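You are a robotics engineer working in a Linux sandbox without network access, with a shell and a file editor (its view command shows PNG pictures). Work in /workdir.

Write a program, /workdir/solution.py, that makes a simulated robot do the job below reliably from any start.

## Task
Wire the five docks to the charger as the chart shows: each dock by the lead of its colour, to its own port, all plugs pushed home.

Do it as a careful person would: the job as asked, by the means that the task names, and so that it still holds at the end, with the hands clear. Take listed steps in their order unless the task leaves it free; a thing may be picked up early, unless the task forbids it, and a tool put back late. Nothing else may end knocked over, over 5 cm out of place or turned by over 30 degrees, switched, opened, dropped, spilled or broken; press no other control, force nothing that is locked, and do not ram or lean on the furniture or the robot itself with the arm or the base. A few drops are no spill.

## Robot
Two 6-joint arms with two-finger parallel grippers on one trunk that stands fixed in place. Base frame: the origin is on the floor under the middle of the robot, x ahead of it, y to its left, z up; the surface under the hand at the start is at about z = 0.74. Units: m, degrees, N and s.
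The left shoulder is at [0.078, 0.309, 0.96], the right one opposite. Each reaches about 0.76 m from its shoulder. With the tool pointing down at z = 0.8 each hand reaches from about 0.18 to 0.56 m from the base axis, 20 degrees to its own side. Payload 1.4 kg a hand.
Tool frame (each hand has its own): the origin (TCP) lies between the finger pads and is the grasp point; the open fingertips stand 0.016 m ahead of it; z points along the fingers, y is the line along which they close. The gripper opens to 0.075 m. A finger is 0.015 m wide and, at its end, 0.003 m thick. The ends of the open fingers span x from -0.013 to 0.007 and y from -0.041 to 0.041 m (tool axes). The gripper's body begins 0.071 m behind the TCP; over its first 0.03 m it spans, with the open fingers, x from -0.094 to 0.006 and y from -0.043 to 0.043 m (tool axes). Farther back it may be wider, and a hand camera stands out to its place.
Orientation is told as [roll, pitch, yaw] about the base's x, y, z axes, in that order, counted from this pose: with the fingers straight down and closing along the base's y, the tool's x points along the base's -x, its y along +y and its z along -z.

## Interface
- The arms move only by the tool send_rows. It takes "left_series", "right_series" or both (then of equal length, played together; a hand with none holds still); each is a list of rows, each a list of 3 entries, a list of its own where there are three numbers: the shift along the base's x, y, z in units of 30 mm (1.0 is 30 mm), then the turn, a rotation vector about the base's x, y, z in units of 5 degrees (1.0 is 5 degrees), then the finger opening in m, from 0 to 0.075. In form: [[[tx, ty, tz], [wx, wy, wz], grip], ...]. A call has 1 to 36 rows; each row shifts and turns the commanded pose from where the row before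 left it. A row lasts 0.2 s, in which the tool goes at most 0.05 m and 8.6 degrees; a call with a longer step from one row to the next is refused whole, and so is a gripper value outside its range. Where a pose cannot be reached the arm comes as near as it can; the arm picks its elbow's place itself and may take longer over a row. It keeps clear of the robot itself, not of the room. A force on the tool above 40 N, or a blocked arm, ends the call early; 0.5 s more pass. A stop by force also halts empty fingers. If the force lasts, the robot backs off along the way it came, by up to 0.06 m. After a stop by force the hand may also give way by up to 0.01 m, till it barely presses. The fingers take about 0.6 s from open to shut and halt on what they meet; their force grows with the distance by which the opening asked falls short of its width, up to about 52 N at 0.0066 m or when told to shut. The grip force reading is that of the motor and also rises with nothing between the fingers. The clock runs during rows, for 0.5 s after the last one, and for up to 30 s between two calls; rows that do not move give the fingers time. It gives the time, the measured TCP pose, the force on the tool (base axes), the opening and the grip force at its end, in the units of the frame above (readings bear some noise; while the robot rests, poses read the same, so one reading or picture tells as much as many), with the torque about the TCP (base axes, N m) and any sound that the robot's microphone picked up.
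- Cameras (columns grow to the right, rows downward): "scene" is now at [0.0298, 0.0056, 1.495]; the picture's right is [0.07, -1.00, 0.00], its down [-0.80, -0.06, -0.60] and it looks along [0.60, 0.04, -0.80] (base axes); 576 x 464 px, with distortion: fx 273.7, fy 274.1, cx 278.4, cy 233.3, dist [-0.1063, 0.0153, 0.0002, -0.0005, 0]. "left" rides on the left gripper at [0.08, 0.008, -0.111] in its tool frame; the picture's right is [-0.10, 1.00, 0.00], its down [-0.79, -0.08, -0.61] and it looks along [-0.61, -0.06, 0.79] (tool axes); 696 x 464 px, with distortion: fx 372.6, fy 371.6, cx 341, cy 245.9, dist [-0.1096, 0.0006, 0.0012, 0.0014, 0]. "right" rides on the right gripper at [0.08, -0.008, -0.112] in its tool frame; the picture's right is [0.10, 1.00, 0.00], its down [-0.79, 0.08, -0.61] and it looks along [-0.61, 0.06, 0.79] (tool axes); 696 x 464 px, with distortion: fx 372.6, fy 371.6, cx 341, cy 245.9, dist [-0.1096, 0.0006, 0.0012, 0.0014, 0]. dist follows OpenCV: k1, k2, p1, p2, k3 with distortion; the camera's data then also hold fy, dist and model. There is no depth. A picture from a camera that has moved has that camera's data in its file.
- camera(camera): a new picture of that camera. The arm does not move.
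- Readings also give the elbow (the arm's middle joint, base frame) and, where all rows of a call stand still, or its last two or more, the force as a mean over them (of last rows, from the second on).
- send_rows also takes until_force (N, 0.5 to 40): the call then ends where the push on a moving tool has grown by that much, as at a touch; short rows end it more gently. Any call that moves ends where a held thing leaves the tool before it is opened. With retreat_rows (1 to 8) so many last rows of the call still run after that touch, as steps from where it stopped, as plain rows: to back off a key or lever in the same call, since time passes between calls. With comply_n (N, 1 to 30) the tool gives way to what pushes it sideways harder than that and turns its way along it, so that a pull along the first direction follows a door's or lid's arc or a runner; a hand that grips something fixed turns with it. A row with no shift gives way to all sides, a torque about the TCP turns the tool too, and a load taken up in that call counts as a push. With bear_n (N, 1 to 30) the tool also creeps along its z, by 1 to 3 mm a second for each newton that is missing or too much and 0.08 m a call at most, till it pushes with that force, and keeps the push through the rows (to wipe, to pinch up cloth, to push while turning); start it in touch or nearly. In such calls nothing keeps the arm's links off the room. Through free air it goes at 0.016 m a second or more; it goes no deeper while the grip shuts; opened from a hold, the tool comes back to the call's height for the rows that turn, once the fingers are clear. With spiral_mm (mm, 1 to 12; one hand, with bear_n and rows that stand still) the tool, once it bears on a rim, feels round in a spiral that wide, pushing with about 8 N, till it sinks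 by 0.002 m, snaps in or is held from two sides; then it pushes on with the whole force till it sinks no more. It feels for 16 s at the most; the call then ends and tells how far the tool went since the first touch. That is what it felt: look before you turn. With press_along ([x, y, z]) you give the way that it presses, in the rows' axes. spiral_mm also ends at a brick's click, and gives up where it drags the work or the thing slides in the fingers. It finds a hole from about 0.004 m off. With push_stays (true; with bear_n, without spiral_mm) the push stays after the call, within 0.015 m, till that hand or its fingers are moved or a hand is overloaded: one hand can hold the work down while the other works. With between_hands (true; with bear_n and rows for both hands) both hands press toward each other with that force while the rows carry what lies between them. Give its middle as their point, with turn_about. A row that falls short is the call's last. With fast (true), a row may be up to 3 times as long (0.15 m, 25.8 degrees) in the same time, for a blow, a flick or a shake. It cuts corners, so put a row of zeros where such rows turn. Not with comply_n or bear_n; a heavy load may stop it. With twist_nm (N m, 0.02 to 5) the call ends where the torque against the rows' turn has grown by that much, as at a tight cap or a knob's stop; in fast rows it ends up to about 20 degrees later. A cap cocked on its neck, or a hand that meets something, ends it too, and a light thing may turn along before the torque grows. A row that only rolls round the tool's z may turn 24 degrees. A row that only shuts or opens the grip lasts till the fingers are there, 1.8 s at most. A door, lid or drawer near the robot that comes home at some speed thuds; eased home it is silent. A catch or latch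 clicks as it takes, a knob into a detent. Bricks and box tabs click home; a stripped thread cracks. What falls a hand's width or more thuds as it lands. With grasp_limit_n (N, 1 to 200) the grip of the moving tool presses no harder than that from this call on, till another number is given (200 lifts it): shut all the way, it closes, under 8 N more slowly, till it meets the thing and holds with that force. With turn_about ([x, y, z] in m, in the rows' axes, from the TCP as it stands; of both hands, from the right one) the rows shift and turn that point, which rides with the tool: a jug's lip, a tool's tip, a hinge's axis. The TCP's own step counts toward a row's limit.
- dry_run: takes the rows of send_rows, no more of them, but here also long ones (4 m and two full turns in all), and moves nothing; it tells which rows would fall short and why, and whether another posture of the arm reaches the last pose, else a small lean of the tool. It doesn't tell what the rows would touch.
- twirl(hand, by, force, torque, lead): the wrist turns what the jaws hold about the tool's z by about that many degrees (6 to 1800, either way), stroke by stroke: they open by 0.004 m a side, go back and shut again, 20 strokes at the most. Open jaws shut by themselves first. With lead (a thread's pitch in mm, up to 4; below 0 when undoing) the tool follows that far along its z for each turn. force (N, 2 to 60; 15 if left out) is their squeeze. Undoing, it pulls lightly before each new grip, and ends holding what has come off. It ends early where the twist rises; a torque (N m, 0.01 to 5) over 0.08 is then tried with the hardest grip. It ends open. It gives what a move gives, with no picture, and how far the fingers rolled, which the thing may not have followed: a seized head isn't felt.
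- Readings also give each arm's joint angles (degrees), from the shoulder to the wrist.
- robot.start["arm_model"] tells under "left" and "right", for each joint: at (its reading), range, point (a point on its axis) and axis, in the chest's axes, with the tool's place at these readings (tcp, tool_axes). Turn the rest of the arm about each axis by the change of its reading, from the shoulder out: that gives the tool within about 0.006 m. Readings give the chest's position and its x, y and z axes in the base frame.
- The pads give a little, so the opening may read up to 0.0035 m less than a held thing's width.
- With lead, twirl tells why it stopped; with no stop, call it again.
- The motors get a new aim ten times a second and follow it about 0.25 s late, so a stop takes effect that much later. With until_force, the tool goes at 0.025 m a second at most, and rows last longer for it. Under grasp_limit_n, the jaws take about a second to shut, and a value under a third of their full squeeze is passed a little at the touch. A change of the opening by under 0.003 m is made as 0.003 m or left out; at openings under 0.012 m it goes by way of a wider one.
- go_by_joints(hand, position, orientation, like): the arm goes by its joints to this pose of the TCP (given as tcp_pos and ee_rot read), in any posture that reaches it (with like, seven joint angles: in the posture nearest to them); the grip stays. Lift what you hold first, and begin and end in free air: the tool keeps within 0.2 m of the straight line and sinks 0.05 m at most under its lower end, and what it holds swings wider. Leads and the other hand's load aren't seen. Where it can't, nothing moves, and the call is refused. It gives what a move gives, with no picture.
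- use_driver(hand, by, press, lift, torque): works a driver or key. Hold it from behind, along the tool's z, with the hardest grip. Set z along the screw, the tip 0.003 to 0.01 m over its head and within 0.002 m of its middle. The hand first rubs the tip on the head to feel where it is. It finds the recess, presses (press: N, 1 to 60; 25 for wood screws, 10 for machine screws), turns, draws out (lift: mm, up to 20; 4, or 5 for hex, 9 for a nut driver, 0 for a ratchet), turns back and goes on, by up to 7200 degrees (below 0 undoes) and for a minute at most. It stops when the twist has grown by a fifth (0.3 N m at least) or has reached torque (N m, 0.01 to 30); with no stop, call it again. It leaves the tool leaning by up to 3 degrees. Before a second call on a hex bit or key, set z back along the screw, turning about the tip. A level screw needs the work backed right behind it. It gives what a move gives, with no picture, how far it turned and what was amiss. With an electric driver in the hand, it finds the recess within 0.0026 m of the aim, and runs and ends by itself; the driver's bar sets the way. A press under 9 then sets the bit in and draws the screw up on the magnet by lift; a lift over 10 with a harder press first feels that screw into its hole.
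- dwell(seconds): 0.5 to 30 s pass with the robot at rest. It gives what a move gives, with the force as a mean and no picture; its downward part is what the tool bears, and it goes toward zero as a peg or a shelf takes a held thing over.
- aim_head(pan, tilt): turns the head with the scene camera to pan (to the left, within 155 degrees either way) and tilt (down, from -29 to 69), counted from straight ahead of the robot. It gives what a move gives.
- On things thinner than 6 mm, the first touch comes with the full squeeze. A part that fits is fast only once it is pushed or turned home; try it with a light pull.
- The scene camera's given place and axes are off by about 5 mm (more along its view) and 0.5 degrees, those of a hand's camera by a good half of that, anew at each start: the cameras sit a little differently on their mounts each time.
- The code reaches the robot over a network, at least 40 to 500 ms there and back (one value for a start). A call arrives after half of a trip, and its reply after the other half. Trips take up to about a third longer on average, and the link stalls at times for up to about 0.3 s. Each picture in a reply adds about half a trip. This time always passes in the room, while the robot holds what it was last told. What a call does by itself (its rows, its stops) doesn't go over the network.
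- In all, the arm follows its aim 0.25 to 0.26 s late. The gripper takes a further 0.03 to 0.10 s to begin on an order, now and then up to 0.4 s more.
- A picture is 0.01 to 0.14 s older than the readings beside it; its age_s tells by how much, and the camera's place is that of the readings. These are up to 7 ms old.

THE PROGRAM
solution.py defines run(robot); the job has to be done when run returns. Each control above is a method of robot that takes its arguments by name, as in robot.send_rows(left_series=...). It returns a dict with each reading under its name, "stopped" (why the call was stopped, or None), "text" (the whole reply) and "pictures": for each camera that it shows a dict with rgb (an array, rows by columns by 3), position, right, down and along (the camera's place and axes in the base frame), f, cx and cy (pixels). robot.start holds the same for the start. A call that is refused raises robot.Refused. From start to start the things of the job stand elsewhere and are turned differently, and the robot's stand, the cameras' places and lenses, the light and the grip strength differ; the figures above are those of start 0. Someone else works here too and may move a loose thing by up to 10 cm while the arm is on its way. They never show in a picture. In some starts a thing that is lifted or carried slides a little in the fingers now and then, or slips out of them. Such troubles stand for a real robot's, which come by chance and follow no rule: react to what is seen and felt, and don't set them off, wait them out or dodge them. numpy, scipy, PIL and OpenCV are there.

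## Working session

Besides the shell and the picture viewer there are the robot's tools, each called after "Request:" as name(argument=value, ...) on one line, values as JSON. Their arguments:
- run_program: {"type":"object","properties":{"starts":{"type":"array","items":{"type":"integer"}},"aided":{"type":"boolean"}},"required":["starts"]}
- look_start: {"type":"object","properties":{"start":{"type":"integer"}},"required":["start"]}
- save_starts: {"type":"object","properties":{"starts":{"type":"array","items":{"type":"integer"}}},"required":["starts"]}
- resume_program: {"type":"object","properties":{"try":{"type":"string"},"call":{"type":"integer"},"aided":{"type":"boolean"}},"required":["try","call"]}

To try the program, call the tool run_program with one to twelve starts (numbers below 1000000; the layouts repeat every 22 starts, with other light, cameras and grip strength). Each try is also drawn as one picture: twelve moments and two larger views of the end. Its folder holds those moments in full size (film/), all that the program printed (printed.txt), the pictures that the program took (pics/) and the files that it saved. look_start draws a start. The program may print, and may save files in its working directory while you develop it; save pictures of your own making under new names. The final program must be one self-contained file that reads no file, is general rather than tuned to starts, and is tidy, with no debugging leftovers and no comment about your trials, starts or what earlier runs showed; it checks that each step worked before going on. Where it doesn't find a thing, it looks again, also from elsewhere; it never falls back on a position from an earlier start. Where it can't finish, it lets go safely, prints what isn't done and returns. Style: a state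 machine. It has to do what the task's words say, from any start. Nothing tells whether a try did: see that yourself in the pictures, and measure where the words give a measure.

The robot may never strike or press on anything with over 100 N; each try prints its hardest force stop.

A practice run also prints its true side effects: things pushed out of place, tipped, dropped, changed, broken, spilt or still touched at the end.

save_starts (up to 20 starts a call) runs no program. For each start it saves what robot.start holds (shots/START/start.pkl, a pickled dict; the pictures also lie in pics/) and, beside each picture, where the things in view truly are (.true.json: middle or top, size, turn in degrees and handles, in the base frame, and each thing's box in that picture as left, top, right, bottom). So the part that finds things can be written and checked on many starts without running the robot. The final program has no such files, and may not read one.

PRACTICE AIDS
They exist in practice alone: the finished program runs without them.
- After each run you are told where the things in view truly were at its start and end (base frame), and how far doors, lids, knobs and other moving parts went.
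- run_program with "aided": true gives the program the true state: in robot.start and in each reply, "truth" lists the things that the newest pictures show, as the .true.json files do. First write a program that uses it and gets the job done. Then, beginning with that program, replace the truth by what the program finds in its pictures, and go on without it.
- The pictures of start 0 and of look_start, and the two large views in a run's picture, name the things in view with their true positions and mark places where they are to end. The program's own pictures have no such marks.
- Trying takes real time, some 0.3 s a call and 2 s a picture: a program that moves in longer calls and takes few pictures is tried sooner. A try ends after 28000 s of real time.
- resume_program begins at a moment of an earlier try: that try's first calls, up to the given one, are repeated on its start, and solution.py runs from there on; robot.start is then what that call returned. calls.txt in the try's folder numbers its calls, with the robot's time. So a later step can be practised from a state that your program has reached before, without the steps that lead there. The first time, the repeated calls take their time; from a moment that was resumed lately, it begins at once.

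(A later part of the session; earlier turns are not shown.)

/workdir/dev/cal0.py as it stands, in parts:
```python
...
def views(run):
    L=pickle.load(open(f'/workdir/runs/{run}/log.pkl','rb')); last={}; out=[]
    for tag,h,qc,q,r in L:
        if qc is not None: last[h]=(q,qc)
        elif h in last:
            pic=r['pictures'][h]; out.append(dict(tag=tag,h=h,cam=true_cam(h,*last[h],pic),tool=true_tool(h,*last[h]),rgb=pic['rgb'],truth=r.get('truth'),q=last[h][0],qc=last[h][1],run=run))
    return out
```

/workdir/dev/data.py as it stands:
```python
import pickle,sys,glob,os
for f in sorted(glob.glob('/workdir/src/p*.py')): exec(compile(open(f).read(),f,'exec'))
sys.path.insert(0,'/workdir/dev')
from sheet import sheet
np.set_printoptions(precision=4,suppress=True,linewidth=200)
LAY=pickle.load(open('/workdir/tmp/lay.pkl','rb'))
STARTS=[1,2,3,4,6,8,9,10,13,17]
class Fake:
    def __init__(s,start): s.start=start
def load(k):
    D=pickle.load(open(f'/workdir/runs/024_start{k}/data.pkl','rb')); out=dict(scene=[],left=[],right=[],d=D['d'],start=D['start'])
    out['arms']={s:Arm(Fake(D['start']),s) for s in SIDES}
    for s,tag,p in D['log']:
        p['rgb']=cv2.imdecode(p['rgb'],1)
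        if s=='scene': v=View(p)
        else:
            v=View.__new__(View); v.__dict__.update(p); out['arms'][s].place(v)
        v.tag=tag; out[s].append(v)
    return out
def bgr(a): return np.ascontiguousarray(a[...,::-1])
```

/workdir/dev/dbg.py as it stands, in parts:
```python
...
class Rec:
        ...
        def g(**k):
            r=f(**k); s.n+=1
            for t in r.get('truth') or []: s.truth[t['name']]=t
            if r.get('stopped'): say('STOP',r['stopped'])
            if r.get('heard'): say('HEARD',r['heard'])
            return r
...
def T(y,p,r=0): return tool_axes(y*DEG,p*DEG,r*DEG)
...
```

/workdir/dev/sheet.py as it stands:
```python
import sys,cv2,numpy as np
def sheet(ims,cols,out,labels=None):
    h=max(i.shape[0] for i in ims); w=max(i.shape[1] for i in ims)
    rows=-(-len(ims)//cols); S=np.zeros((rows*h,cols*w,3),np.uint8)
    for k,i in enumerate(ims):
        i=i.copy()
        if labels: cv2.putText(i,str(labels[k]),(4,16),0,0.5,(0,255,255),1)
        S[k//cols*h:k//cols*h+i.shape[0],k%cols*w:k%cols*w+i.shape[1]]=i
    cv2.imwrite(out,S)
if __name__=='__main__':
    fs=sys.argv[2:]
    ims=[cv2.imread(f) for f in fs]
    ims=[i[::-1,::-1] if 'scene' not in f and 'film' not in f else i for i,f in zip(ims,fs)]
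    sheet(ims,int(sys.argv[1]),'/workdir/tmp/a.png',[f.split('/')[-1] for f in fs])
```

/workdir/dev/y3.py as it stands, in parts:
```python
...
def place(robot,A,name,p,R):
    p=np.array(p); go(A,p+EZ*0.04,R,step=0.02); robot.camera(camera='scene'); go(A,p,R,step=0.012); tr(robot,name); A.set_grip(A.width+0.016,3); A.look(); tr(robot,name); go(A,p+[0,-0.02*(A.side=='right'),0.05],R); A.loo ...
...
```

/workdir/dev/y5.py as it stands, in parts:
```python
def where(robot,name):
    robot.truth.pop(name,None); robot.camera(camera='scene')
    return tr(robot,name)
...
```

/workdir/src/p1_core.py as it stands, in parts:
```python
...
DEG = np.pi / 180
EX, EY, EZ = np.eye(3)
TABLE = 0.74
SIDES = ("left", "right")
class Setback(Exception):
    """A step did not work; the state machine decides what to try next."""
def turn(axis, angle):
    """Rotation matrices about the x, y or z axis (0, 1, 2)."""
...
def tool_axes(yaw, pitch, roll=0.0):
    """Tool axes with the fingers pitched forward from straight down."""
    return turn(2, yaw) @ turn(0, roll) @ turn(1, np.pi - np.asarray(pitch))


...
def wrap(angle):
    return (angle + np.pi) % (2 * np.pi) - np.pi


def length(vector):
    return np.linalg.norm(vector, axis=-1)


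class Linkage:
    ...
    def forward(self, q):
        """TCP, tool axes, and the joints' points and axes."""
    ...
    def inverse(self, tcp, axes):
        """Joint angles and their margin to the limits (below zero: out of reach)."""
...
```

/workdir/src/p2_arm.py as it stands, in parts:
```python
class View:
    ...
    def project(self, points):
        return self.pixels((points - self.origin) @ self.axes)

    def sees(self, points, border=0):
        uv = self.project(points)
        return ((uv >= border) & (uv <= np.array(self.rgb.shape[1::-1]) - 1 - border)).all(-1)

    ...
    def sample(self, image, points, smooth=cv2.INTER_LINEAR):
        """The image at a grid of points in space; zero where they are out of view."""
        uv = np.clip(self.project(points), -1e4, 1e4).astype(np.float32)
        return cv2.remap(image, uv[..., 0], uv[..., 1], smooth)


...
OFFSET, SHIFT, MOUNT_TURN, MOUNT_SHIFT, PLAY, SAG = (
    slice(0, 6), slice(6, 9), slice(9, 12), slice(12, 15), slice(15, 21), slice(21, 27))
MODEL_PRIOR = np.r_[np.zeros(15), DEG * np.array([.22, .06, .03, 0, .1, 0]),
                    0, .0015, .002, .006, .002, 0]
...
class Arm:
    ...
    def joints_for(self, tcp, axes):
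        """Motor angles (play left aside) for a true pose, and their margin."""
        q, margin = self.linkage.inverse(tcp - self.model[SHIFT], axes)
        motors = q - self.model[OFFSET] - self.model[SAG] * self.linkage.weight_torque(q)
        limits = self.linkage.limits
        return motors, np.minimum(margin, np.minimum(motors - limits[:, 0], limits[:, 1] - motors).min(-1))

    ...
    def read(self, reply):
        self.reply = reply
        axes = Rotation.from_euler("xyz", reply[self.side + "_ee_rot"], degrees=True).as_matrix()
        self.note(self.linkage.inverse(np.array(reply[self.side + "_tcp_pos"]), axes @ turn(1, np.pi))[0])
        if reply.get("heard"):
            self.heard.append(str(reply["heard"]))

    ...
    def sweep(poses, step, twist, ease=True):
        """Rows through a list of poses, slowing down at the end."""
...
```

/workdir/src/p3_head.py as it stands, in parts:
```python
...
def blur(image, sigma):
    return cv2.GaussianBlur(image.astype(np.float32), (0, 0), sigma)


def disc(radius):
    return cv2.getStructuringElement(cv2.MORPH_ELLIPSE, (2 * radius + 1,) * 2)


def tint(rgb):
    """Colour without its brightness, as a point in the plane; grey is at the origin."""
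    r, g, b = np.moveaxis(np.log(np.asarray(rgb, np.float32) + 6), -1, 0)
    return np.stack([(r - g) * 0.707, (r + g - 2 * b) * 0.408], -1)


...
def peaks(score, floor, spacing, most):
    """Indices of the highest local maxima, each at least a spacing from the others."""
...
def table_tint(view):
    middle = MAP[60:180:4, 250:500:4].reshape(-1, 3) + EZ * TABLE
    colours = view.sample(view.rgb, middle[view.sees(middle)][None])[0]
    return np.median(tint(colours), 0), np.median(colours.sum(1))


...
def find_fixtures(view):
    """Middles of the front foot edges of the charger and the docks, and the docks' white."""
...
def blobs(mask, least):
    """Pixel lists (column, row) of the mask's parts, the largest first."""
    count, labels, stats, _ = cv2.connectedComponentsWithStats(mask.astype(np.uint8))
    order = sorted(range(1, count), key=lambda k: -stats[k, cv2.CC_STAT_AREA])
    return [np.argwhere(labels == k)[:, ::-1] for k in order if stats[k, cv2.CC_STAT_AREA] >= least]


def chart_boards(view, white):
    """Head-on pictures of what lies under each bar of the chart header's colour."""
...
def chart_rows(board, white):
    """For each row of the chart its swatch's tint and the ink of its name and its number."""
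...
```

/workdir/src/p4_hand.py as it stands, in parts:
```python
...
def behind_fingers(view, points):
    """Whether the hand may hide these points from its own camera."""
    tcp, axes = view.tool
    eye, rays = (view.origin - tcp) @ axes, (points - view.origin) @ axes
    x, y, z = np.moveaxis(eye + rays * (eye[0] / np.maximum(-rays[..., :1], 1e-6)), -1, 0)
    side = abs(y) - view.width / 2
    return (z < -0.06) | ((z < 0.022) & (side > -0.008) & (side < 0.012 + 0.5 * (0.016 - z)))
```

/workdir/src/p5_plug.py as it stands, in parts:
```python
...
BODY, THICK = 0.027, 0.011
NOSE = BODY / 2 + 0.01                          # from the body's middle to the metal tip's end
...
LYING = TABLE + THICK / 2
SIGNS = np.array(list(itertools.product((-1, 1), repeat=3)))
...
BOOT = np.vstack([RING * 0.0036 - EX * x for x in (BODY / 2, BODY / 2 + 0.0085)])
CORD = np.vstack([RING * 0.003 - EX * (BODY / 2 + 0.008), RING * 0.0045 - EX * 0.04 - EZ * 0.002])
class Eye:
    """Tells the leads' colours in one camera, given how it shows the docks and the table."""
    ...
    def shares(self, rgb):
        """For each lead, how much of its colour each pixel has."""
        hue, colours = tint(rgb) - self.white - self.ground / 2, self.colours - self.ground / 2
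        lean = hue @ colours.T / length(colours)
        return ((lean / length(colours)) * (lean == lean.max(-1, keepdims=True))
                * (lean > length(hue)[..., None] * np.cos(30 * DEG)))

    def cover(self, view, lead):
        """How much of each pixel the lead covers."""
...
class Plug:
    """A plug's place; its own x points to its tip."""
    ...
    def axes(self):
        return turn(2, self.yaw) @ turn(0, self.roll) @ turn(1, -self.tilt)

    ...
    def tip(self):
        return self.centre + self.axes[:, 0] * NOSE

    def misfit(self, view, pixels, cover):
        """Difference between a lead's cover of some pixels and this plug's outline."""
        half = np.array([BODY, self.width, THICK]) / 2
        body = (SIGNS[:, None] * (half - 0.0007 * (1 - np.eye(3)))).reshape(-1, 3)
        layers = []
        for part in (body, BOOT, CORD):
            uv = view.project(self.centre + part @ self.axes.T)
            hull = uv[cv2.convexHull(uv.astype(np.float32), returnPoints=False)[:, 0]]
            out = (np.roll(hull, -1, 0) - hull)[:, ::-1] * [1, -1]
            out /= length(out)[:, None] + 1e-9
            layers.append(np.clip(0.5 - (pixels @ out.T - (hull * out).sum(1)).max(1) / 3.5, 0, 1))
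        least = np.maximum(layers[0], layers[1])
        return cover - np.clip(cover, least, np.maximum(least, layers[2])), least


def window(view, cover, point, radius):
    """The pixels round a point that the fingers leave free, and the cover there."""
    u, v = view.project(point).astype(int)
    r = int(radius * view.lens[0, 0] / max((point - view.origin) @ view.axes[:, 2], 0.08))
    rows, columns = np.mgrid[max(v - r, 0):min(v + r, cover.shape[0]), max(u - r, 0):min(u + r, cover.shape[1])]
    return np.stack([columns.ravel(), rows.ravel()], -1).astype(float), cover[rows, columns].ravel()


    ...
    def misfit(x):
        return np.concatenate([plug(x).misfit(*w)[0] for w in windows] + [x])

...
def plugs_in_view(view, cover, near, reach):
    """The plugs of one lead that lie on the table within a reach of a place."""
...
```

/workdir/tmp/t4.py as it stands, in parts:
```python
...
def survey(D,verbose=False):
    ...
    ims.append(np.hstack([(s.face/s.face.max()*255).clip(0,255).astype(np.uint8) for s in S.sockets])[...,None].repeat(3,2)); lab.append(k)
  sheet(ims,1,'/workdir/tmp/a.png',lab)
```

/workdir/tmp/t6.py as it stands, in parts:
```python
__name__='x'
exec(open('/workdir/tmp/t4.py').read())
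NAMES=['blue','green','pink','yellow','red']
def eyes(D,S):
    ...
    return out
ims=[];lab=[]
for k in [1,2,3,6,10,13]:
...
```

```bash
cd /workdir && cat > tmp/t7.py <<'E'
s=open('/workdir/tmp/t6.py').read()
exec(s[:s.index('ims=[];lab=[]')])
def show(v,cov,p,size=70,z=2.5):
    u=v.project(p.centre).astype(int); 
    rows,cols=np.mgrid[u[1]-size:u[1]+size,u[0]-size:u[0]+size]; rows=rows.clip(0,463); cols=cols.clip(0,695)
    px=np.stack([cols.ravel(),rows.ravel()],-1).astype(float); e,m=p.misfit(v,px,cov[rows,cols].ravel())
    a=bgr(v.rgb[rows,cols]); b=(128+e.reshape(rows.shape)*127).astype(np.uint8)[...,None].repeat(3,2)
    return cv2.resize(np.vstack([a[::-1,::-1],b[::-1,::-1]]),None,fx=z,fy=z,interpolation=cv2.INTER_NEAREST)
if __name__=='x':
  ims=[];lab=[]
  for k in [3,13]:
    D=load(k); S=survey(D); E=eyes(D,S)
    for s in SIDES:
        for v in D[s]:
            D['arms'][s].place(v)
            for n,t in LAY[k]['T'].items():
                c=np.array(t['centre'])
                if 'plug' in n and v.sees(c,45) and length(c-v.origin)<0.2 and not behind_fingers(v,c):
                    cov=E[s].cover(v,NAMES.index(n.split()[0])); P=plugs_in_view(v,cov,c,0.06)
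                    for p in P: ims.append(show(v,cov,p,70,2)); lab.append('%.3f %.1f'%(p.error,p.width*1e3))
  sheet(ims[:14],7,'/workdir/tmp/a.png',lab)
E
python3 tmp/t7.py
```

```text
(no output)
```

View /workdir/tmp/a.png

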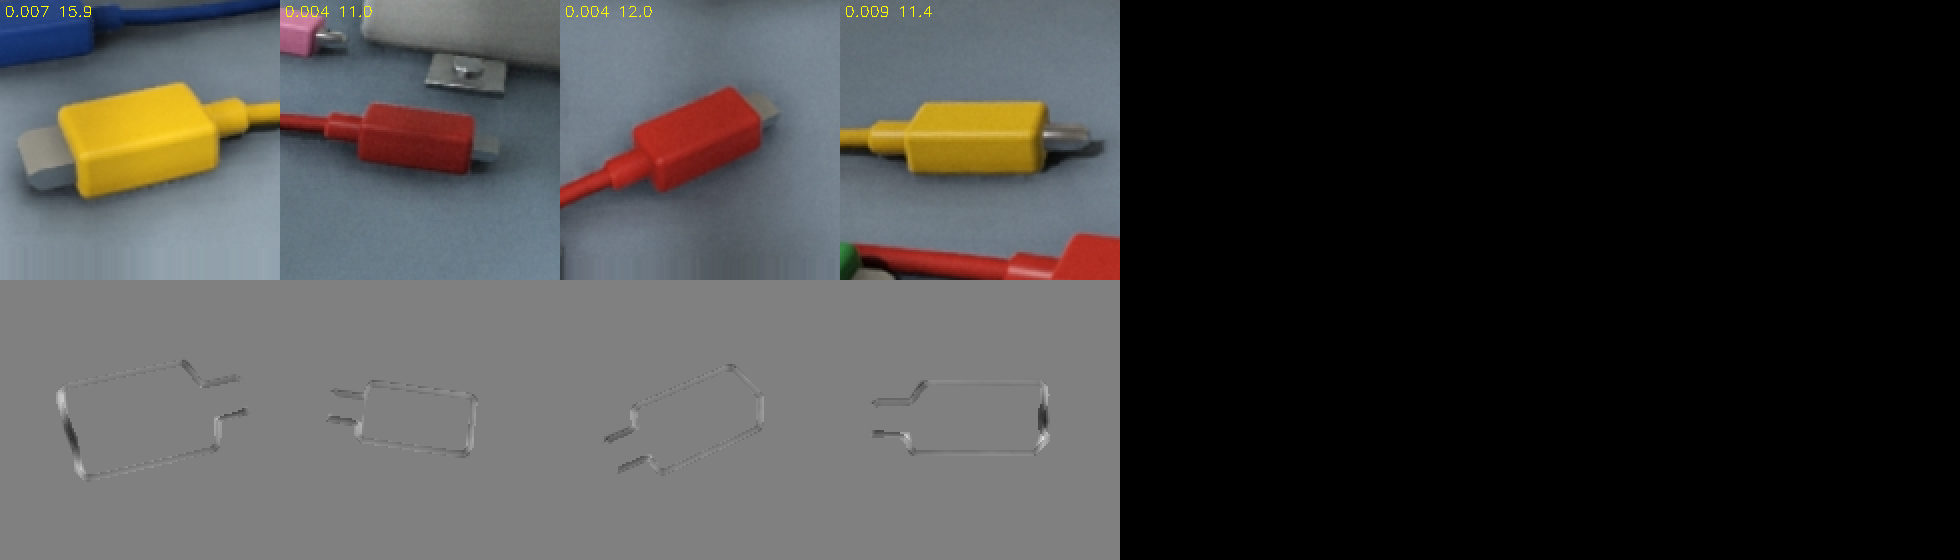

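```bash
cd /workdir && python3 - <<'E'
s=open('src/p5_plug.py').read()
s=s.replace("""        for part in (body, BOOT, CORD):
""","""        metal = SIGNS * [0.005, half[1] - 0.002, 0.0028] + EX * (NOSE - 0.005)
        from_ahead = (view.origin - self.centre) @ self.axes[:, 0] > half[0]
        for part in (body, BOOT, CORD, metal)[:3 + from_ahead]:
""")
s=s.replace(".max(1) / 3.5, 0, 1))",".max(1) / 3, 0, 1))")
s=s.replace("""        least = np.maximum(layers[0], layers[1])
        return cover - np.clip(cover, least, np.maximum(least, layers[2])), least
""","""        solid = np.maximum(layers[0], layers[1])
        least = solid * (1 - layers[3]) if from_ahead else solid
        return cover - np.clip(cover, least, np.maximum(solid, layers[2])), solid
""")
s=s.replace('''    """The pixels round a point that the fingers leave free, and the cover there."""
    u, v = view.project(point).astype(int)
    r = int(radius * view.lens[0, 0] / max((point - view.origin) @ view.axes[:, 2], 0.08))
    rows, columns = np.mgrid[max(v - r, 0):min(v + r, cover.shape[0]), max(u - r, 0):min(u + r, cover.shape[1])]
    return np.stack([columns.ravel(), rows.ravel()], -1).astype(float), cover[rows, columns].ravel()
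''','''    """Every other pixel round a point, and the cover there."""
    r = radius * view.lens[0, 0] / max((point - view.origin) @ view.axes[:, 2], 0.08)
    rows, columns = np.indices(cover.shape)
    pixels = np.stack([columns, rows], -1)[(rows + columns) % 2 == 0]
    pixels = pixels[length(pixels - view.project(point)) < r]
    return pixels.astype(float), cover[pixels[:, 1], pixels[:, 0]]
''')
s+='''

class Tabletop:
    """The head's view of the table: its extent, where the leads run and their loose plugs."""

    def __init__(self, view, eye, hiding):
        free = np.ones(view.rgb.shape[:2], np.uint8)
        for low, high in hiding:
            corners = view.project((low + high) / 2 + SIGNS * (high - low) / 2)
            cv2.fillConvexPoly(free, cv2.convexHull(corners.round().astype(np.int32)), 0)
        points = MAP + EZ * LYING
        top, free = view.sample(view.rgb, points, cv2.INTER_CUBIC), view.sample(free, points, cv2.INTER_NEAREST)
        plain = (length(tint(blur(top, 1.5)) - eye.white - eye.ground) < 0.08) & (top.sum(-1) > 120)
        plain = cv2.morphologyEx(plain.astype(np.uint8), cv2.MORPH_CLOSE, disc(5))
        surface = np.zeros_like(plain)
        parts = blobs(cv2.morphologyEx(plain, cv2.MORPH_OPEN, disc(8)), 1)
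        if not parts:
            raise Setback("no table in view")
        cv2.fillConvexPoly(surface, cv2.convexHull(parts[0].astype(np.int32)), 1)
        self.inland = cv2.distanceTransform(np.pad(surface, 1), cv2.DIST_L2, 3)[1:-1, 1:-1] * CELL
        self.shares = eye.shares(top).clip(0, 1) * (surface * free)[..., None]
        self.shares[..., :] = (self.shares - 0.2).clip(0) / 0.8
        self.plugs = [self.find_plugs(share) for share in np.moveaxis(self.shares, -1, 0)]

    @staticmethod
    def find_plugs(share):
        found = []
        for at in peaks(blur(share, 2.2), 0.42, 14, 3):
            centre = MAP[tuple(at)]
            for _ in range(3):
                weight = share * (length(MAP - centre) < 0.017)
                centre = np.average(MAP.reshape(-1, 3), 0, weight.ravel())
            near = length(MAP - centre) < 0.05
            offsets, weight = MAP[near] - centre, share[near]
            yaws = np.arange(0, 360, 5) * DEG
            x, y, _ = np.moveaxis(offsets @ turn(2, yaws), -1, 0)
            body = (abs(x) < BODY / 2 + 0.002) & (abs(y) < 0.008)
            tail = (x < -BODY / 2) & (x > -0.035) & (abs(y) < 0.005)
            best = ((body + tail * 1.0 - (x > BODY / 2 + 0.003)) @ weight).argmax()
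            width = weight @ ((abs(x[best]) < 0.01) & (abs(y[best]) < 0.016)) * CELL ** 2 / 0.02
            found.append(Plug(centre + EZ * LYING, yaws[best], width))
            found[-1].peak = blur(share, 2.2)[tuple(at)]
        return found
'''
open('src/p5_plug.py','w').write(s)
E
cat > tmp/t8.py <<'E'
s=open('/workdir/tmp/t6.py').read()
exec(s[:s.index('ims=[];lab=[]')])
ims=[];lab=[]
base=np.array([[.485,.38],[.485,.29],[.565,-.25],[.485,-.39],[.485,-.48]])
for k in STARTS:
    D=load(k); v=D['scene'][0]; c,dk,w=find_fixtures(v)
    rows=next(r for r in (chart_rows(b,w) for b in chart_boards(v,w)) if r)
    eye=Eye(w,table_tint(v)[0],[r[0] for r in rows])
    hide=[(p-DOCK*[0,.5,0],p+DOCK*[1,.5,1]) for p in dk]+[(p+[.025,-.025,0],p+[.07,.025,.28]) for p in dk]+[(c-CHARGER*[0,.5,0],c+CHARGER*[1,.5,1]),(c+[.1,-.6,0],c+[.3,.6,.3])]
    t0=time.time(); T=Tabletop(v,eye,hide); off=(dk[:,:2]-base-D['d'][:2]).mean(0); out=[]
    for n,P in zip(NAMES,T.plugs):
        for p in P:
            ts=[t for m,t in LAY[k]['T'].items() if m.startswith(n) and 'plug' in m and length(t['centre'][:2]-p.centre[:2])<0.04]
            out.append('%s%s %.2f w%.0f %s'%(n[0],ts[0]['name'].split()[1][0] if ts else '?',p.peak,p.width*1e3,((p.centre[:2]-off-ts[0]['centre'][:2])*1e3).round().astype(int).tolist()+[int(wrap(p.yaw-(ts[0]['yaw']+90)*DEG)/DEG)] if ts else p.centre[:2].round(2)))
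    print(k,'%.1f'%(time.time()-t0),' | '.join(out))
    im=(T.shares@np.array([[255,80,0],[0,255,0],[200,100,255],[0,255,255],[0,0,255]])*1.5+40*(T.inland>0)[...,None]).clip(0,255).astype(np.uint8)
    ims.append(im[250::-1,::-1]); lab.append(k)
sheet(ims,2,'/workdir/tmp/a.png',lab)
E
python3 tmp/t8.py
```

```text
1 0.9 bf 0.97 w21 [-5, 5, -2] | bs 0.94 w18 [-3, -1, 2] | gf 0.94 w18 [-5, 2, -1] | gs 0.89 w15 [-6, -4, 0] | pf 0.98 w23 [-4, 5, 2] | ps 0.94 w19 [-2, -1, 1] | yf 0.96 w19 [-7, 5, -1] | ys 0.94 w18 [-5, 0, 0] | rf 0.96 w19 [-5, 4, -4] | rs 0.88 w15 [-3, -3, 0]
2 0.9 bf 0.98 w22 [-4, 0, 0] | bs 0.95 w19 [0, 0, 0] | gf 0.92 w17 [-4, -1, 0] | gs 0.88 w15 [-1, 0, 4] | pf 0.98 w23 [-3, -1, -4] | ps 0.95 w19 [0, 2, 0] | p? 0.46 w5 [ 0.41 -0.03] | yf 0.96 w19 [-3, -1, 0] | ys 0.93 w16 [-1, 1, 4] | rf 0.95 w18 [-3, -1, 0] | rs 0.90 w15 [0, -1, 0]
3 0.9 bf 0.91 w18 [-5, 1, 2] | bs 0.88 w15 [-2, 4, 2] | gf 0.90 w17 [-5, 1, -6] | gs 0.82 w13 [-3, 0, -2] | pf 0.98 w22 [-4, 1, -1] | ps 0.95 w18 [-1, 1, 3] | p? 0.45 w5 [ 0.38 -0.22] | yf 0.96 w19 [-5, 1, -1] | ys 0.91 w16 [-2, 3, -1] | rf 0.97 w20 [-4, 1, -1] | rs 0.91 w15 [-2, 0, 2]
4 0.8 bf 0.97 w20 [0, 1, 0] | bs 0.93 w17 [-4, 4, 0] | gf 0.94 w18 [-3, 1, -2] | gs 0.86 w14 [-5, 2, 0] | pf 0.98 w21 [-1, 0, -4] | ps 0.96 w19 [-3, 3, 0] | yf 0.96 w19 [-1, 2, -1] | ys 0.95 w18 [-3, 4, 4] | rf 0.96 w19 [-1, 2, -4] | rs 0.90 w15 [-4, 2, 0]
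6 0.9 bf 0.96 w20 [-4, -1, -4] | bs 0.95 w19 [0, 1, 2] | gf 0.95 w19 [-2, 0, -4] | gs 0.88 w14 [-1, -1, 0] | pf 0.98 w23 [-5, 0, 0] | ps 0.94 w19 [-2, 2, 4] | p? 0.52 w6 [ 0.42 -0.15] | yf 0.96 w19 [-3, -1, -4] | ys 0.91 w16 [-2, 2, 0] | rf 0.96 w20 [-3, 0, -3] | rs 0.91 w15 [0, -1, -8]
8 0.9 bf 0.97 w21 [-2, -4, -5] | bs 0.94 w18 [-3, 3, 0] | gf 0.94 w18 [-1, -4, 1] | gs 0.88 w14 [-2, 2, 1] | pf 0.97 w22 [-2, -4, 0] | ps 0.91 w17 [-3, 2, 0] | p? 0.47 w6 [0.36 0.32] | yf 0.97 w20 [-2, -4, -1] | ys 0.94 w17 [-1, 1, 0] | rf 0.96 w18 [-2, -4, -4] | rs 0.90 w15 [-2, 0, 0]
9 0.9 bf 0.96 w20 [-2, 0, 1] | bs 0.92 w16 [-3, 1, 0] | gf 0.93 w17 [-3, 0, 0] | gs 0.82 w13 [-3, 1, 3] | pf 0.96 w20 [-1, 1, 0] | ps 0.93 w17 [-2, 2, 4] | p? 0.55 w7 [0.33 0.13] | yf 0.96 w19 [-3, 0, -4] | ys 0.91 w16 [-3, 2, 0] | rf 0.95 w18 [-1, 0, -5] | rs 0.88 w14 [-2, 0, 0]
10 0.9 bf 0.98 w22 [-7, 1, -4] | bs 0.95 w19 [-3, 1, 0] | gf 0.93 w18 [-5, 0, 0] | gs 0.88 w15 [-2, -4, 4] | pf 0.97 w22 [-6, 3, 1] | ps 0.97 w21 [-1, 0, 0] | p? 0.53 w7 [ 0.42 -0.37] | yf 0.97 w20 [-6, 1, 2] | ys 0.95 w18 [-2, 0, 0] | rf 0.96 w20 [-4, 0, 4] | rs 0.91 w16 [-1, -2, 5]
13 0.9 bs 0.92 w17 [-2, 1, -1] | bf 0.90 w18 [-4, 2, 0] | gf 0.92 w18 [-3, 2, -2] | gs 0.85 w14 [-2, -2, 2] | pf 0.97 w21 [-2, 2, 0] | ps 0.96 w19 [0, 0, 0] | p? 0.51 w6 [0.36 0.02] | yf 0.95 w18 [-3, 2, 0] | ys 0.89 w14 [-2, 0, 1] | rf 0.96 w19 [-2, 2, 4] | rs 0.90 w15 [-2, -2, 4]
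17 0.9 bf 0.97 w21 [-5, -1, -1] | bs 0.91 w16 [-3, 1, 0] | gf 0.92 w17 [-4, -1, 0] | gs 0.86 w14 [-3, -1, 4] | pf 0.97 w21 [-5, -1, -2] | ps 0.92 w17 [-4, 1, -2] | p? 0.52 w7 [ 0.37 -0.12] | yf 0.96 w19 [-4, 0, -5] | ys 0.92 w16 [-4, 0, 0] | rf 0.95 w18 [-5, 0, 0] | rs 0.84 w13 [-4, -1, 9]
```

View /workdir/tmp/a.png

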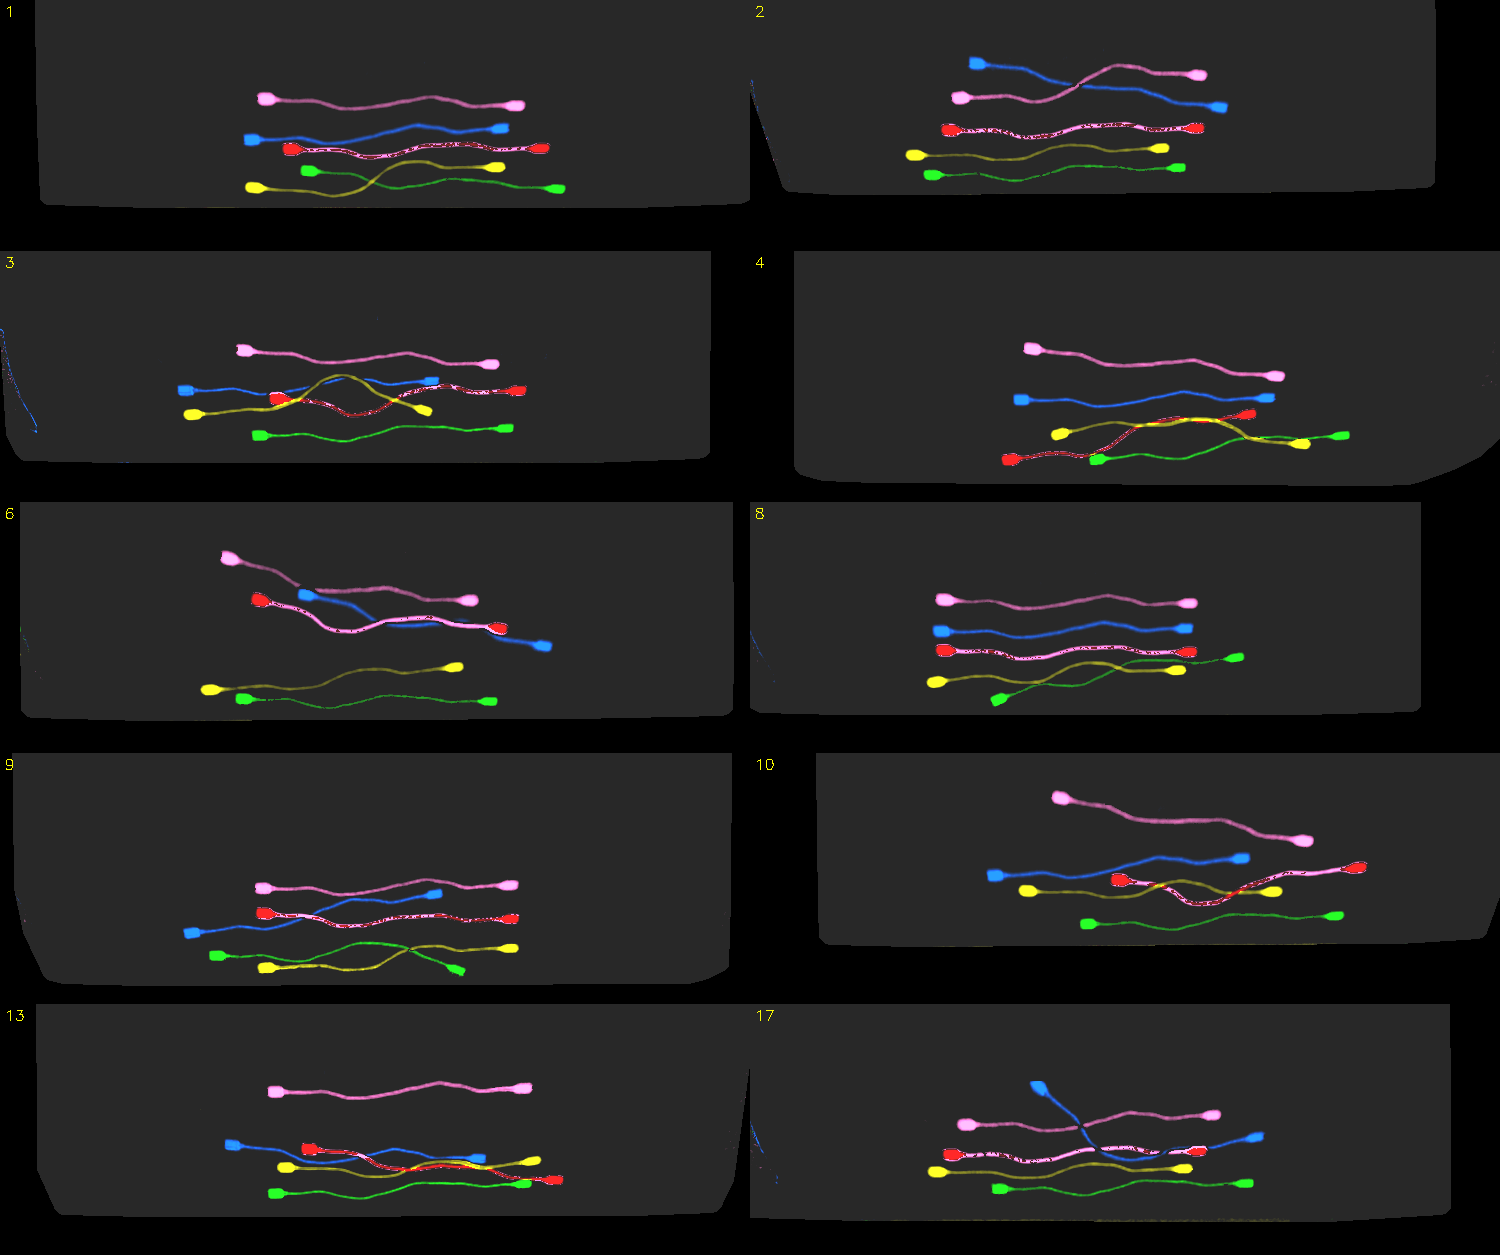

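```bash
cd /workdir && python3 - <<'E'
s=open('src/p5_plug.py').read()
s=s.replace("hue, colours = tint(rgb) - self.white - self.ground / 2, self.colours - self.ground / 2","hue, colours = tint(rgb) - self.white - self.ground, self.colours - self.ground")
s=s.replace("""        self.shares = eye.shares(top).clip(0, 1) * (surface * free)[..., None]
        self.shares[..., :] = (self.shares - 0.2).clip(0) / 0.8
""","""        self.shares = ((eye.shares(top) - 0.15) / 0.85).clip(0, 1) * (surface * free)[..., None]
""")
s=s.replace("peaks(blur(share, 2.2), 0.42, 14, 3)","peaks(blur(share, 2.2), 0.6, 14, 3)")
open('src/p5_plug.py','w').write(s)
E
cat > src/p6_plan.py <<'E'


# ----------------------------------------------------------------------------
# Room to move: clearances, routes, grips and places to set a plug down.
# ----------------------------------------------------------------------------

FINGERTIP = np.array([0.004, 0, 0.0135])
PUSH_PITCH = 43 * DEG                           # keeps the hand off both the table and the socket's face
PITCH_RANGE = np.array([35, 53]) * DEG
LEASH = 0.43                                    # how far apart the ends of a cord may be taken
FINGER_SECTIONS = [(.002, .012, .003), (-.010, .007, .005), (.002, -.004, .009), (-.020, -.008, .010),
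                   (-.002, -.025, .017), (-.035, -.025, .017), (-.005, -.05, .024), (-.035, -.05, .024),
                   (-.06, -.055, .024)]         # tool x, tool z, thickness
PALM = ([(x, y, -.086, .017) for x in (-.079, -.044, -.009) for y in (-.04, -.014, .014, .04)]
        + [(x, y, z, .007) for x in (-.087, -.001) for y in (-.05, .05) for z in (-.078, -.094)]
        + [(-.044, 0, -.125, .035), (-.044, 0, -.166, .04), (.08, 0, -.111, .022), (.04, 0, -.115, .012)])
TRUNK = np.array([[[-.3, -.48, 0], [.17, .48, .852]], [[-.1, -.06, 0], [.08, .06, 1.6]],
                  [[0, .23, 0], [.135, .38, 1.0]], [[0, -.38, 0], [.135, -.23, 1.0]]])


def hand_spheres(opening):
    fingers = [(x, side * (opening + t) / 2, z, t / 2) for x, z, t in FINGER_SECTIONS for side in (-1, 1)]
    spheres = np.array(fingers + PALM)
    return spheres[:, :3], spheres[:, 3]


def gap(points, radii, boxes):
    """The least distance between any of some spheres (last but one axis) and some boxes."""
    least = np.full(points.shape[:-2], np.inf)
    for low, high in boxes:
        outside = np.maximum(np.maximum(low - points, points - high), 0)
        least = np.minimum(least, (length(outside) - radii).min(-1))
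    return least


def box(point, low, high):
    return np.array([point + low, point + high])


def fixture_boxes(charger, docks):
    """Boxes round the charger, the docks, what stands in them and the chart behind."""
    boxes = [box(charger, -CHARGER * [0, .5, 0], CHARGER * [1, .5, 1]),
             box(charger, [0.02, -0.12, 0], [0.07, 0.12, 0.004]),
             box(charger, [0.075, -0.6, 0], [0.4, 0.6, 0.35])]
    for foot in docks:
        boxes += [box(foot, -DOCK * [0, .5, 0], DOCK * [1, .5, 1]),
                  box(foot, [0.022, -0.025, 0], [0.072, 0.025, 0.27]),
                  box(foot, [-0.02, -0.01, 0], [0, 0.01, 0.004])]
    return boxes


def room(arm, tcp, axes, opening, boxes):
    """Clearance of the hand and forearm at true poses; below zero also where out of reach."""
    tcp, axes = np.broadcast_arrays(tcp[..., None], axes)
    shape, tcp, axes = tcp.shape[:-2], tcp[..., 0].reshape(-1, 3), axes.reshape(-1, 3, 3)
    q, margin = arm.joints_for(tcp, axes)
    result, fine = np.full(len(q), -1.0), margin > 2.5 * DEG
    centres, radii = hand_spheres(opening)
    read_tcp, read_axes, joints, _ = arm.linkage.forward(q[fine])
    hand = tcp[fine, None] + centres @ np.swapaxes(axes[fine], 1, 2)
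    forearm = joints[:, None, 3] + np.array([0, .2, .4])[:, None] * (joints[:, None, 2] - joints[:, None, 3])
    own = gap(read_tcp[:, None] + centres @ np.swapaxes(read_axes, 1, 2), radii, TRUNK)
    result[fine] = np.min([gap(hand, radii, boxes), gap(forearm, 0.05, boxes), np.where(own > 0, own + 0.02, -1),
                           (hand[..., 2] - radii)[:, -len(PALM):].min(1) - TABLE], 0)
    return result.reshape(shape)


def by_joints(arm, poses):
    """Rows through some poses with the joints moving evenly between them."""
    knots = np.array([arm.linkage.inverse(p - arm.model[SHIFT], a)[0] for p, a in poses])
    spans = [max(abs(b - a).max() / (6 * DEG), 1e-6) for a, b in zip(knots, knots[1:])]
    spans = np.r_[0, np.cumsum(np.maximum(spans, length(np.diff([p for p, _ in poses], axis=0)) / 0.03))]
    marks = np.r_[np.linspace(0, spans[-1], int(spans[-1]) + 3)[1:-1], spans[-1] - np.array([.3, .08, 0]) * min(spans[-1] / 2, 1)]
    tcp, axes, _, _ = arm.linkage.forward(np.stack([np.interp(marks, spans, q) for q in knots.T], -1))
    return tcp + arm.model[SHIFT], axes


def route(arm, goal, boxes, anchor=None):
    """Rows to a pose that keep clear of all, and within a cord's length of its anchor."""
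    start = arm.pose
    ends = [room(arm, *pose, arm.grip, boxes) for pose in (start, goal)]
    if ends[1] < 0:
        raise Setback(f"the {arm.side} hand has no room where it is to go")
    lifts = [EZ * up - EX * back for up in (0, 0.04, 0.09, 0.16, 0.24) for back in (0, 0.04, 0.09)]
    ways = sorted(itertools.product(lifts, repeat=2), key=lambda pair: length(pair[0]) + length(pair[1]))
    middle = np.array([0.33, (start[0][1] + goal[0][1]) / 2, 0.96]), tool_axes(0, 0)
    for wanted, detour, (rise, fall) in itertools.product((0.022, 0.008), ([], [middle]), ways):
        poses = [start, (start[0] + rise, start[1]), *detour, (goal[0] + fall, goal[1]), goal]
        for tcp, axes in (arm.sweep(poses, 0.03, 6.5 * DEG), by_joints(arm, poses)):
            way_out, way_in = length(tcp - start[0]), length(tcp - goal[0])
            needed = np.minimum(wanted, np.minimum(ends[0] + way_out / 4, ends[1] + way_in / 4) - 0.003)
            floor = np.minimum(TABLE + 0.055, np.minimum(start[0][2] + way_out / 3, goal[0][2] + way_in / 3) - 0.004)
            leash = np.inf if anchor is None else max(LEASH, length(np.array([start[0], goal[0]]) - anchor).max()) + 0.01
            if ((tcp[:, 2] >= floor).all() and (anchor is None or length(tcp - anchor).max() < leash)
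                    and arm.joints_for(tcp, axes)[1].min() > 0.6 * DEG
                    and abs(np.diff(arm.joints_for(tcp, axes)[0], axis=0)).max(initial=0) < 30 * DEG
                    and (room(arm, tcp, axes, arm.grip, boxes) >= needed).all()):
                return tcp, axes
    raise Setback(f"the {arm.side} hand finds no clear way")


class Grip:
    """A way to hold a lying plug by its sides: from behind or (flipped) from its tip."""

    def __init__(self, arm, pitch, flipped=False, roll=0.0):
        self.arm, self.pitch, self.flipped, self.roll = arm, pitch, flipped, roll

    @property
    def can_push(self):
        return self.pitch >= PITCH_RANGE[0] and not self.flipped and not self.roll

    def pose(self, centre, yaw, height=0.0025):
        """The tool's pose with the fingertips at a height above the plug's underside."""
        heading = np.asarray(yaw) + np.pi * self.flipped
        axes = tool_axes(heading, self.pitch, self.roll)
        behind = 0.007 - 0.005 * self.pitch / PUSH_PITCH
        return centre - turn(2, heading)[..., 0] * behind + EZ * (height - THICK / 2) - axes @ FINGERTIP, axes

    def room(self, centre, yaw, boxes):
        tcp, axes = self.pose(centre, yaw)
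        return np.minimum(*(room(self.arm, tcp + EZ * up, axes, 0.032, boxes) for up in (0, HOVER)))


HOVER = 0.055


def all_grips(arms):
    """Every grip, the plainer ones first."""
    return [Grip(arm, pitch * DEG, flipped, roll * DEG) for roll in (0, 14, -14) for flipped in (False, True)
            for pitch in (43, 38, 48, 0, 15, 28) for arm in arms]
E
cat > tmp/t9.py <<'E'
exec(open('/workdir/dev/data.py').read())
import time
base=np.array([[.485,.38,.74],[.485,.29,.74],[.565,-.25,.74],[.485,-.39,.74],[.485,-.48,.74]])
NAMES=['blue','green','pink','yellow','red']; PORT=[1,0,3,2,4]
for k in range(22):
    st=pickle.load(open(f'/workdir/shots/{k}/start.pkl','rb')); arms=[Arm(Fake(st),s) for s in SIDES]
    d=np.r_[LAY[k]['d'][:2],0]; ch=np.array([.565,-.005,.74])+d; B=fixture_boxes(ch,base+d); G=all_grips(arms)
    def ins(p):
        out=''
        for a in arms:
            ok=[min(Grip(a,pi*DEG).room(p-EX*(0.0135+b),0,B[:0]+B) for b in (0,0.04))>0 for pi in (38,43,48)]
            out+=a.side[0].upper() if all(ok) else a.side[0] if any(ok) else ''
        return out
    line=[]
    for i,n in enumerate(NAMES):
        for kind in ('flat','small'):
            t=LAY[k]['T'].get(f'{n} {kind} plug')
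            sock=(ch+EY*0.036*(2-PORT[i]) if kind=='flat' else base[i]+d)+EZ*0.034
            if not t: line.append('??'); continue
            c=np.r_[t['centre'][:2],LYING]; ok=[g for g in G if g.room(c,(t['yaw']+90)*DEG,B)>0.004]
            direct={g.arm.side[0].upper() for g in ok if g.can_push}
            line.append('%s%s:%s/%s%d%s'%(n[0],kind[0],ins(sock),''.join(sorted(direct)),len(ok),'r' if ok and ok[0].roll else ''))
    print(k,d[:2],' '.join(line))
E
time python3 tmp/t9.py
```

```text
0 [0. 0.] bf:LR/R17 bs:L/R25 gf:LR/R19 gs:L/R25 pf:LR/L3 ps:R/R11 yf:LR/R38 ys:R/L35 rf:lR/R34 rs:R/R32
1 [-0.05  0.  ] bf:LR/R26 bs:L/LR31 gf:LR/R36 gs:L/R26 pf:LR/R9 ps:R/R13 yf:LR/R37 ys:R/L36 rf:LR/R35 rs:R/R26
2 [0.   0.15] bf:L/L12 bs:L/L13 gf:L/L25 gs:L/L36 pf:Lr/L22 ps:lR/5r yf:L/L23 ys:R/L35 rf:Lr/L25 rs:R/L31
3 [-0.05  0.1 ] bf:Lr/L17 bs:L/L35 gf:L/R36 gs:L/L37 pf:LR/L17 ps:lR/L7 yf:LR/L28 ys:R/L35 rf:LR/R36 rs:R/LR23
4 [-0.1  0. ] bf:LR/R23 bs:l/LR24 gf:LR/R24 gs:l/R19 pf:LR/7 ps:R/R6 yf:LR/R35 ys:r/R26 rf:LR/R18 rs:r/LR34
5 [0. 0.] bf:LR/2r bs:L/R20 gf:LR/R36 gs:L/R28 pf:LR/L6 ps:R/10 yf:LR/L19 ys:R/L35 rf:lR/R29 rs:R/R28
6 [-0.05  0.05] bf:LR/10r bs:L/R19 gf:Lr/R34 gs:L/L36 pf:LR/0 ps:R/L10 yf:LR/L29 ys:R/L37 rf:LR/L16 rs:R/15
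7 [-0.05  0.1 ] bf:Lr/L20 bs:L/L28 gf:L/R35 gs:L/LR36 pf:LR/L10 ps:lR/4r yf:LR/L16 ys:R/L38 rf:LR/18 rs:R/LR33
8 [-0.05  0.15] bf:L/L19 bs:L/L23 gf:L/R25 gs:L/LR32 pf:LR/L12 ps:LR/L9 yf:Lr/L27 ys:R/L35 rf:LR/L25 rs:R/L32
9 [-0.1   0.05] bf:LR/L22 bs:l/L35 gf:LR/LR21 gs:l/L11 pf:LR/R19 ps:R/LR10 yf:LR/R14 ys:r/L33 rf:LR/R34 rs:r/L29
10 [ 0.   -0.05] bf:LR/20 bs:L/LR35 gf:LR/R35 gs:L/R23 pf:lR/4r ps:R/R14 yf:LR/R35 ys:R/R34 rf:R/R34 rs:R/R14
11 [0. 0.] bf:LR/L22 bs:L/L34 gf:LR/R36 gs:L/R28 pf:LR/L8 ps:R/R15 yf:LR/R34 ys:R/LR37 rf:lR/R14 rs:R/R24
12 [-0.05  0.15] bf:L/L16 bs:L/L30 gf:L/L23 gs:L/L35 pf:LR/L14 ps:LR/L10 yf:Lr/L22 ys:R/L35 rf:LR/R33 rs:R/L24
13 [-0.05  0.  ] bf:LR/LR24 bs:L/L36 gf:LR/R36 gs:L/LR33 pf:LR/6 ps:R/2r yf:LR/R35 ys:R/R25 rf:LR/R36 rs:R/R27
14 [ 0.   -0.05] bf:LR/R22 bs:L/18 gf:LR/R35 gs:L/R23 pf:lR/R9 ps:R/R9 yf:LR/R36 ys:R/R34 rf:R/R33 rs:R/R16
15 [-0.05  0.1 ] bf:Lr/L20 bs:L/L26 gf:L/LR28 gs:L/L35 pf:LR/L8 ps:lR/L9 yf:LR/L29 ys:R/L35 rf:LR/R32 rs:R/LR23
16 [0.   0.15] bf:L/L19 bs:L/L29 gf:L/R33 gs:L/LR33 pf:Lr/L14 ps:lR/4 yf:L/L30 ys:R/L17 rf:Lr/L26 rs:R/L26
17 [-0.05  0.1 ] bf:Lr/0 bs:L/LR15 gf:L/R36 gs:L/L36 pf:LR/L18 ps:lR/L13 yf:LR/L26 ys:R/L35 rf:LR/L24 rs:R/L32
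18 [0.  0.1] bf:L/L20 bs:L/L33 gf:L/R32 gs:L/R22 pf:LR/L9 ps:R/4r yf:Lr/L26 ys:R/L34 rf:LR/LR33 rs:R/L31
19 [0. 0.] bf:LR/LR27 bs:L/R30 gf:LR/R36 gs:L/R29 pf:LR/3 ps:R/R9 yf:LR/L19 ys:R/L34 rf:lR/R28 rs:R/R13
20 [0.  0.1] bf:L/L18 bs:L/L34 gf:L/LR31 gs:L/L35 ?? ps:R/11 yf:Lr/L32 ys:R/L36 rf:LR/L28 rs:R/L39
21 [-0.1  0. ] bf:LR/R30 bs:l/L37 gf:LR/R13 gs:l/LR17 pf:LR/R17 ps:R/R20 yf:LR/LR26 ys:r/L33 rf:LR/R36 rs:r/R23
real	0m32.850s
user	0m32.778s
sys	0m0.106s
```

```bash
cd /workdir && cat > tmp/t10.py <<'E'
__name__='x'
exec(open('/workdir/tmp/t4.py').read())
def tips(arm,views):
    g=np.percentile([v.rgb.mean(-1) for v in views],85,axis=0).astype(np.float32)
    v=views[0]; out=[]
    for side in (-1,1):
        p=v.tool[0]+v.tool[1]@np.array([0.004,side*(v.width/2+0.0015),0.0135]); u,w=v.project(p).round().astype(int)
        P=g[w-22:w+23,u-22:u+23]; m=P<(np.percentile(P,5)+np.percentile(P,80))/2
        px=blobs(m,30)[0]; top=px[px[:,1]<=px[:,1].min()+2].mean(0)+[u-22,w-22]; top[1]=px[:,1].min()+w-22
        out.append((top,v.project(p),cv2.resize(P.astype(np.uint8)[::-1,::-1],None,fx=3,fy=3,interpolation=0)))
    return out
ims=[]
for k in STARTS:
    D=load(k); S=survey(D)
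    for s in SIDES:
        A=D['arms'][s]; V=[A.place(v) for v in D[s]]; o=tips(A,V)
        m=A.model.copy(); A.model=MODEL_PRIOR.copy(); V=[A.place(v) for v in D[s]]; o0=tips(A,V)
        print(k,s,'w',V[0].width,'cal',np.ravel([(a-b) for a,b,_ in o]).round(1),'raw',np.ravel([(a-b) for a,b,_ in o0]).round(1),(m[MOUNT_SHIFT]*1e3).round(1))
        ims+=[x[2][...,None].repeat(3,2) for x in o]
sheet(ims,12,'/workdir/tmp/a.png')
E
python3 tmp/t10.py
```

```text
1 left w 0.075 cal [-3.4 -6.3 -1.8 -6.6] raw [-6.  -5.4 -3.  -6.1] [-0.5  0.6  1. ]
1 right w 0.075 cal [-0.2 -4.6  3.9 -3.1] raw [-3.8 -9.2  2.9 -7.7] [-1.9  0.6  0.8]
2 left w 0.075 cal [-0.8 -6.2  1.5 -7. ] raw [-5.9 -5.2 -4.3 -5.9] [ 0.2  1.8 -0.2]
2 right w 0.075 cal [-2.6 -1.3  2.8 -0.1] raw [-4.6 -6.7  4.7 -5.1] [-2.   0.2  2. ]
3 left w 0.0749 cal [-0.4 -1.2  3.3 -1.2] raw [1.1 0.7 3.1 1.2] [ 1.6  0.2 -0.5]
3 right w 0.0749 cal [-1.  -0.9  2.6 -0.2] raw [-2.3 -1.2  0.3 -0.7] [ 0.7  0.3 -0.4]
4 left w 0.075 cal [-3.1 -8.2 -2.1 -8.4] raw [ -8.  -10.   -6.9 -10.4] [-0.8  1.3 -0.3]
4 right w 0.075 cal [-5.4 -7.  -0.5 -5.1] raw [-10.5 -11.4   1.6  -8.8] [-2.9  1.   4.2]
6 left w 0.075 cal [  0.7 -10.1  -1.7  -9.5] raw [ -3.7  -6.5 -10.8  -6.9] [ 3.   2.1 -1.8]
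6 right w 0.075 cal [-1.9 -3.8  1.9 -4.3] raw [-5.7 -8.  -1.3 -8.4] [-0.8  1.5 -0.4]
8 left w 0.0751 cal [  1.4 -10.4   1.2 -11. ] raw [ -2.8 -18.9  -7.  -19.3] [-0.2  2.2 -3.6]
8 right w 0.0751 cal [ 0.2 -6.8  0.8 -7. ] raw [ 2.4 -7.5  0.2 -7.6] [ 1.7 -0.1 -1.5]
9 left w 0.0751 cal [-3.8 -7.1 -2.1 -7.3] raw [ 3.4 -2.   2.6 -1.7] [ 2.3 -1.7 -0.7]
9 right w 0.0751 cal [-0.8 -4.8  1.2 -3.4] raw [-0.4 -6.3  2.1 -5. ] [-0.6 -0.3  0.1]
10 left w 0.075 cal [ 2.2 -8.2 -0.7 -8.5] raw [ 2.  -7.5 -3.3 -7.9] [ 1.4  0.5 -1.2]
10 right w 0.075 cal [-3.3 -5.2  0.5 -4.4] raw [-3.9 -7.8  3.  -7.1] [-2.  -0.5  1.4]
13 left w 0.075 cal [ 1.6 -5.6  3.1 -7.1] raw [-2.7 -4.1 -2.3 -5.4] [ 1.   1.6 -0.3]
13 right w 0.075 cal [-4.3 -7.8 -0.2 -5.7] raw [ -5.7 -12.6   6.6  -9.7] [-4.4 -0.6  4.2]
17 left w 0.075 cal [-3.1 -5.1 -0.2 -7.1] raw [-4.6 -2.9 -2.7 -4.6] [1.1 1.  0. ]
17 right w 0.075 cal [-1.1 -6.8 -0.  -7.4] raw [8.1 1.6 5.3 0. ] [ 3.9 -3.3 -0.5]
```

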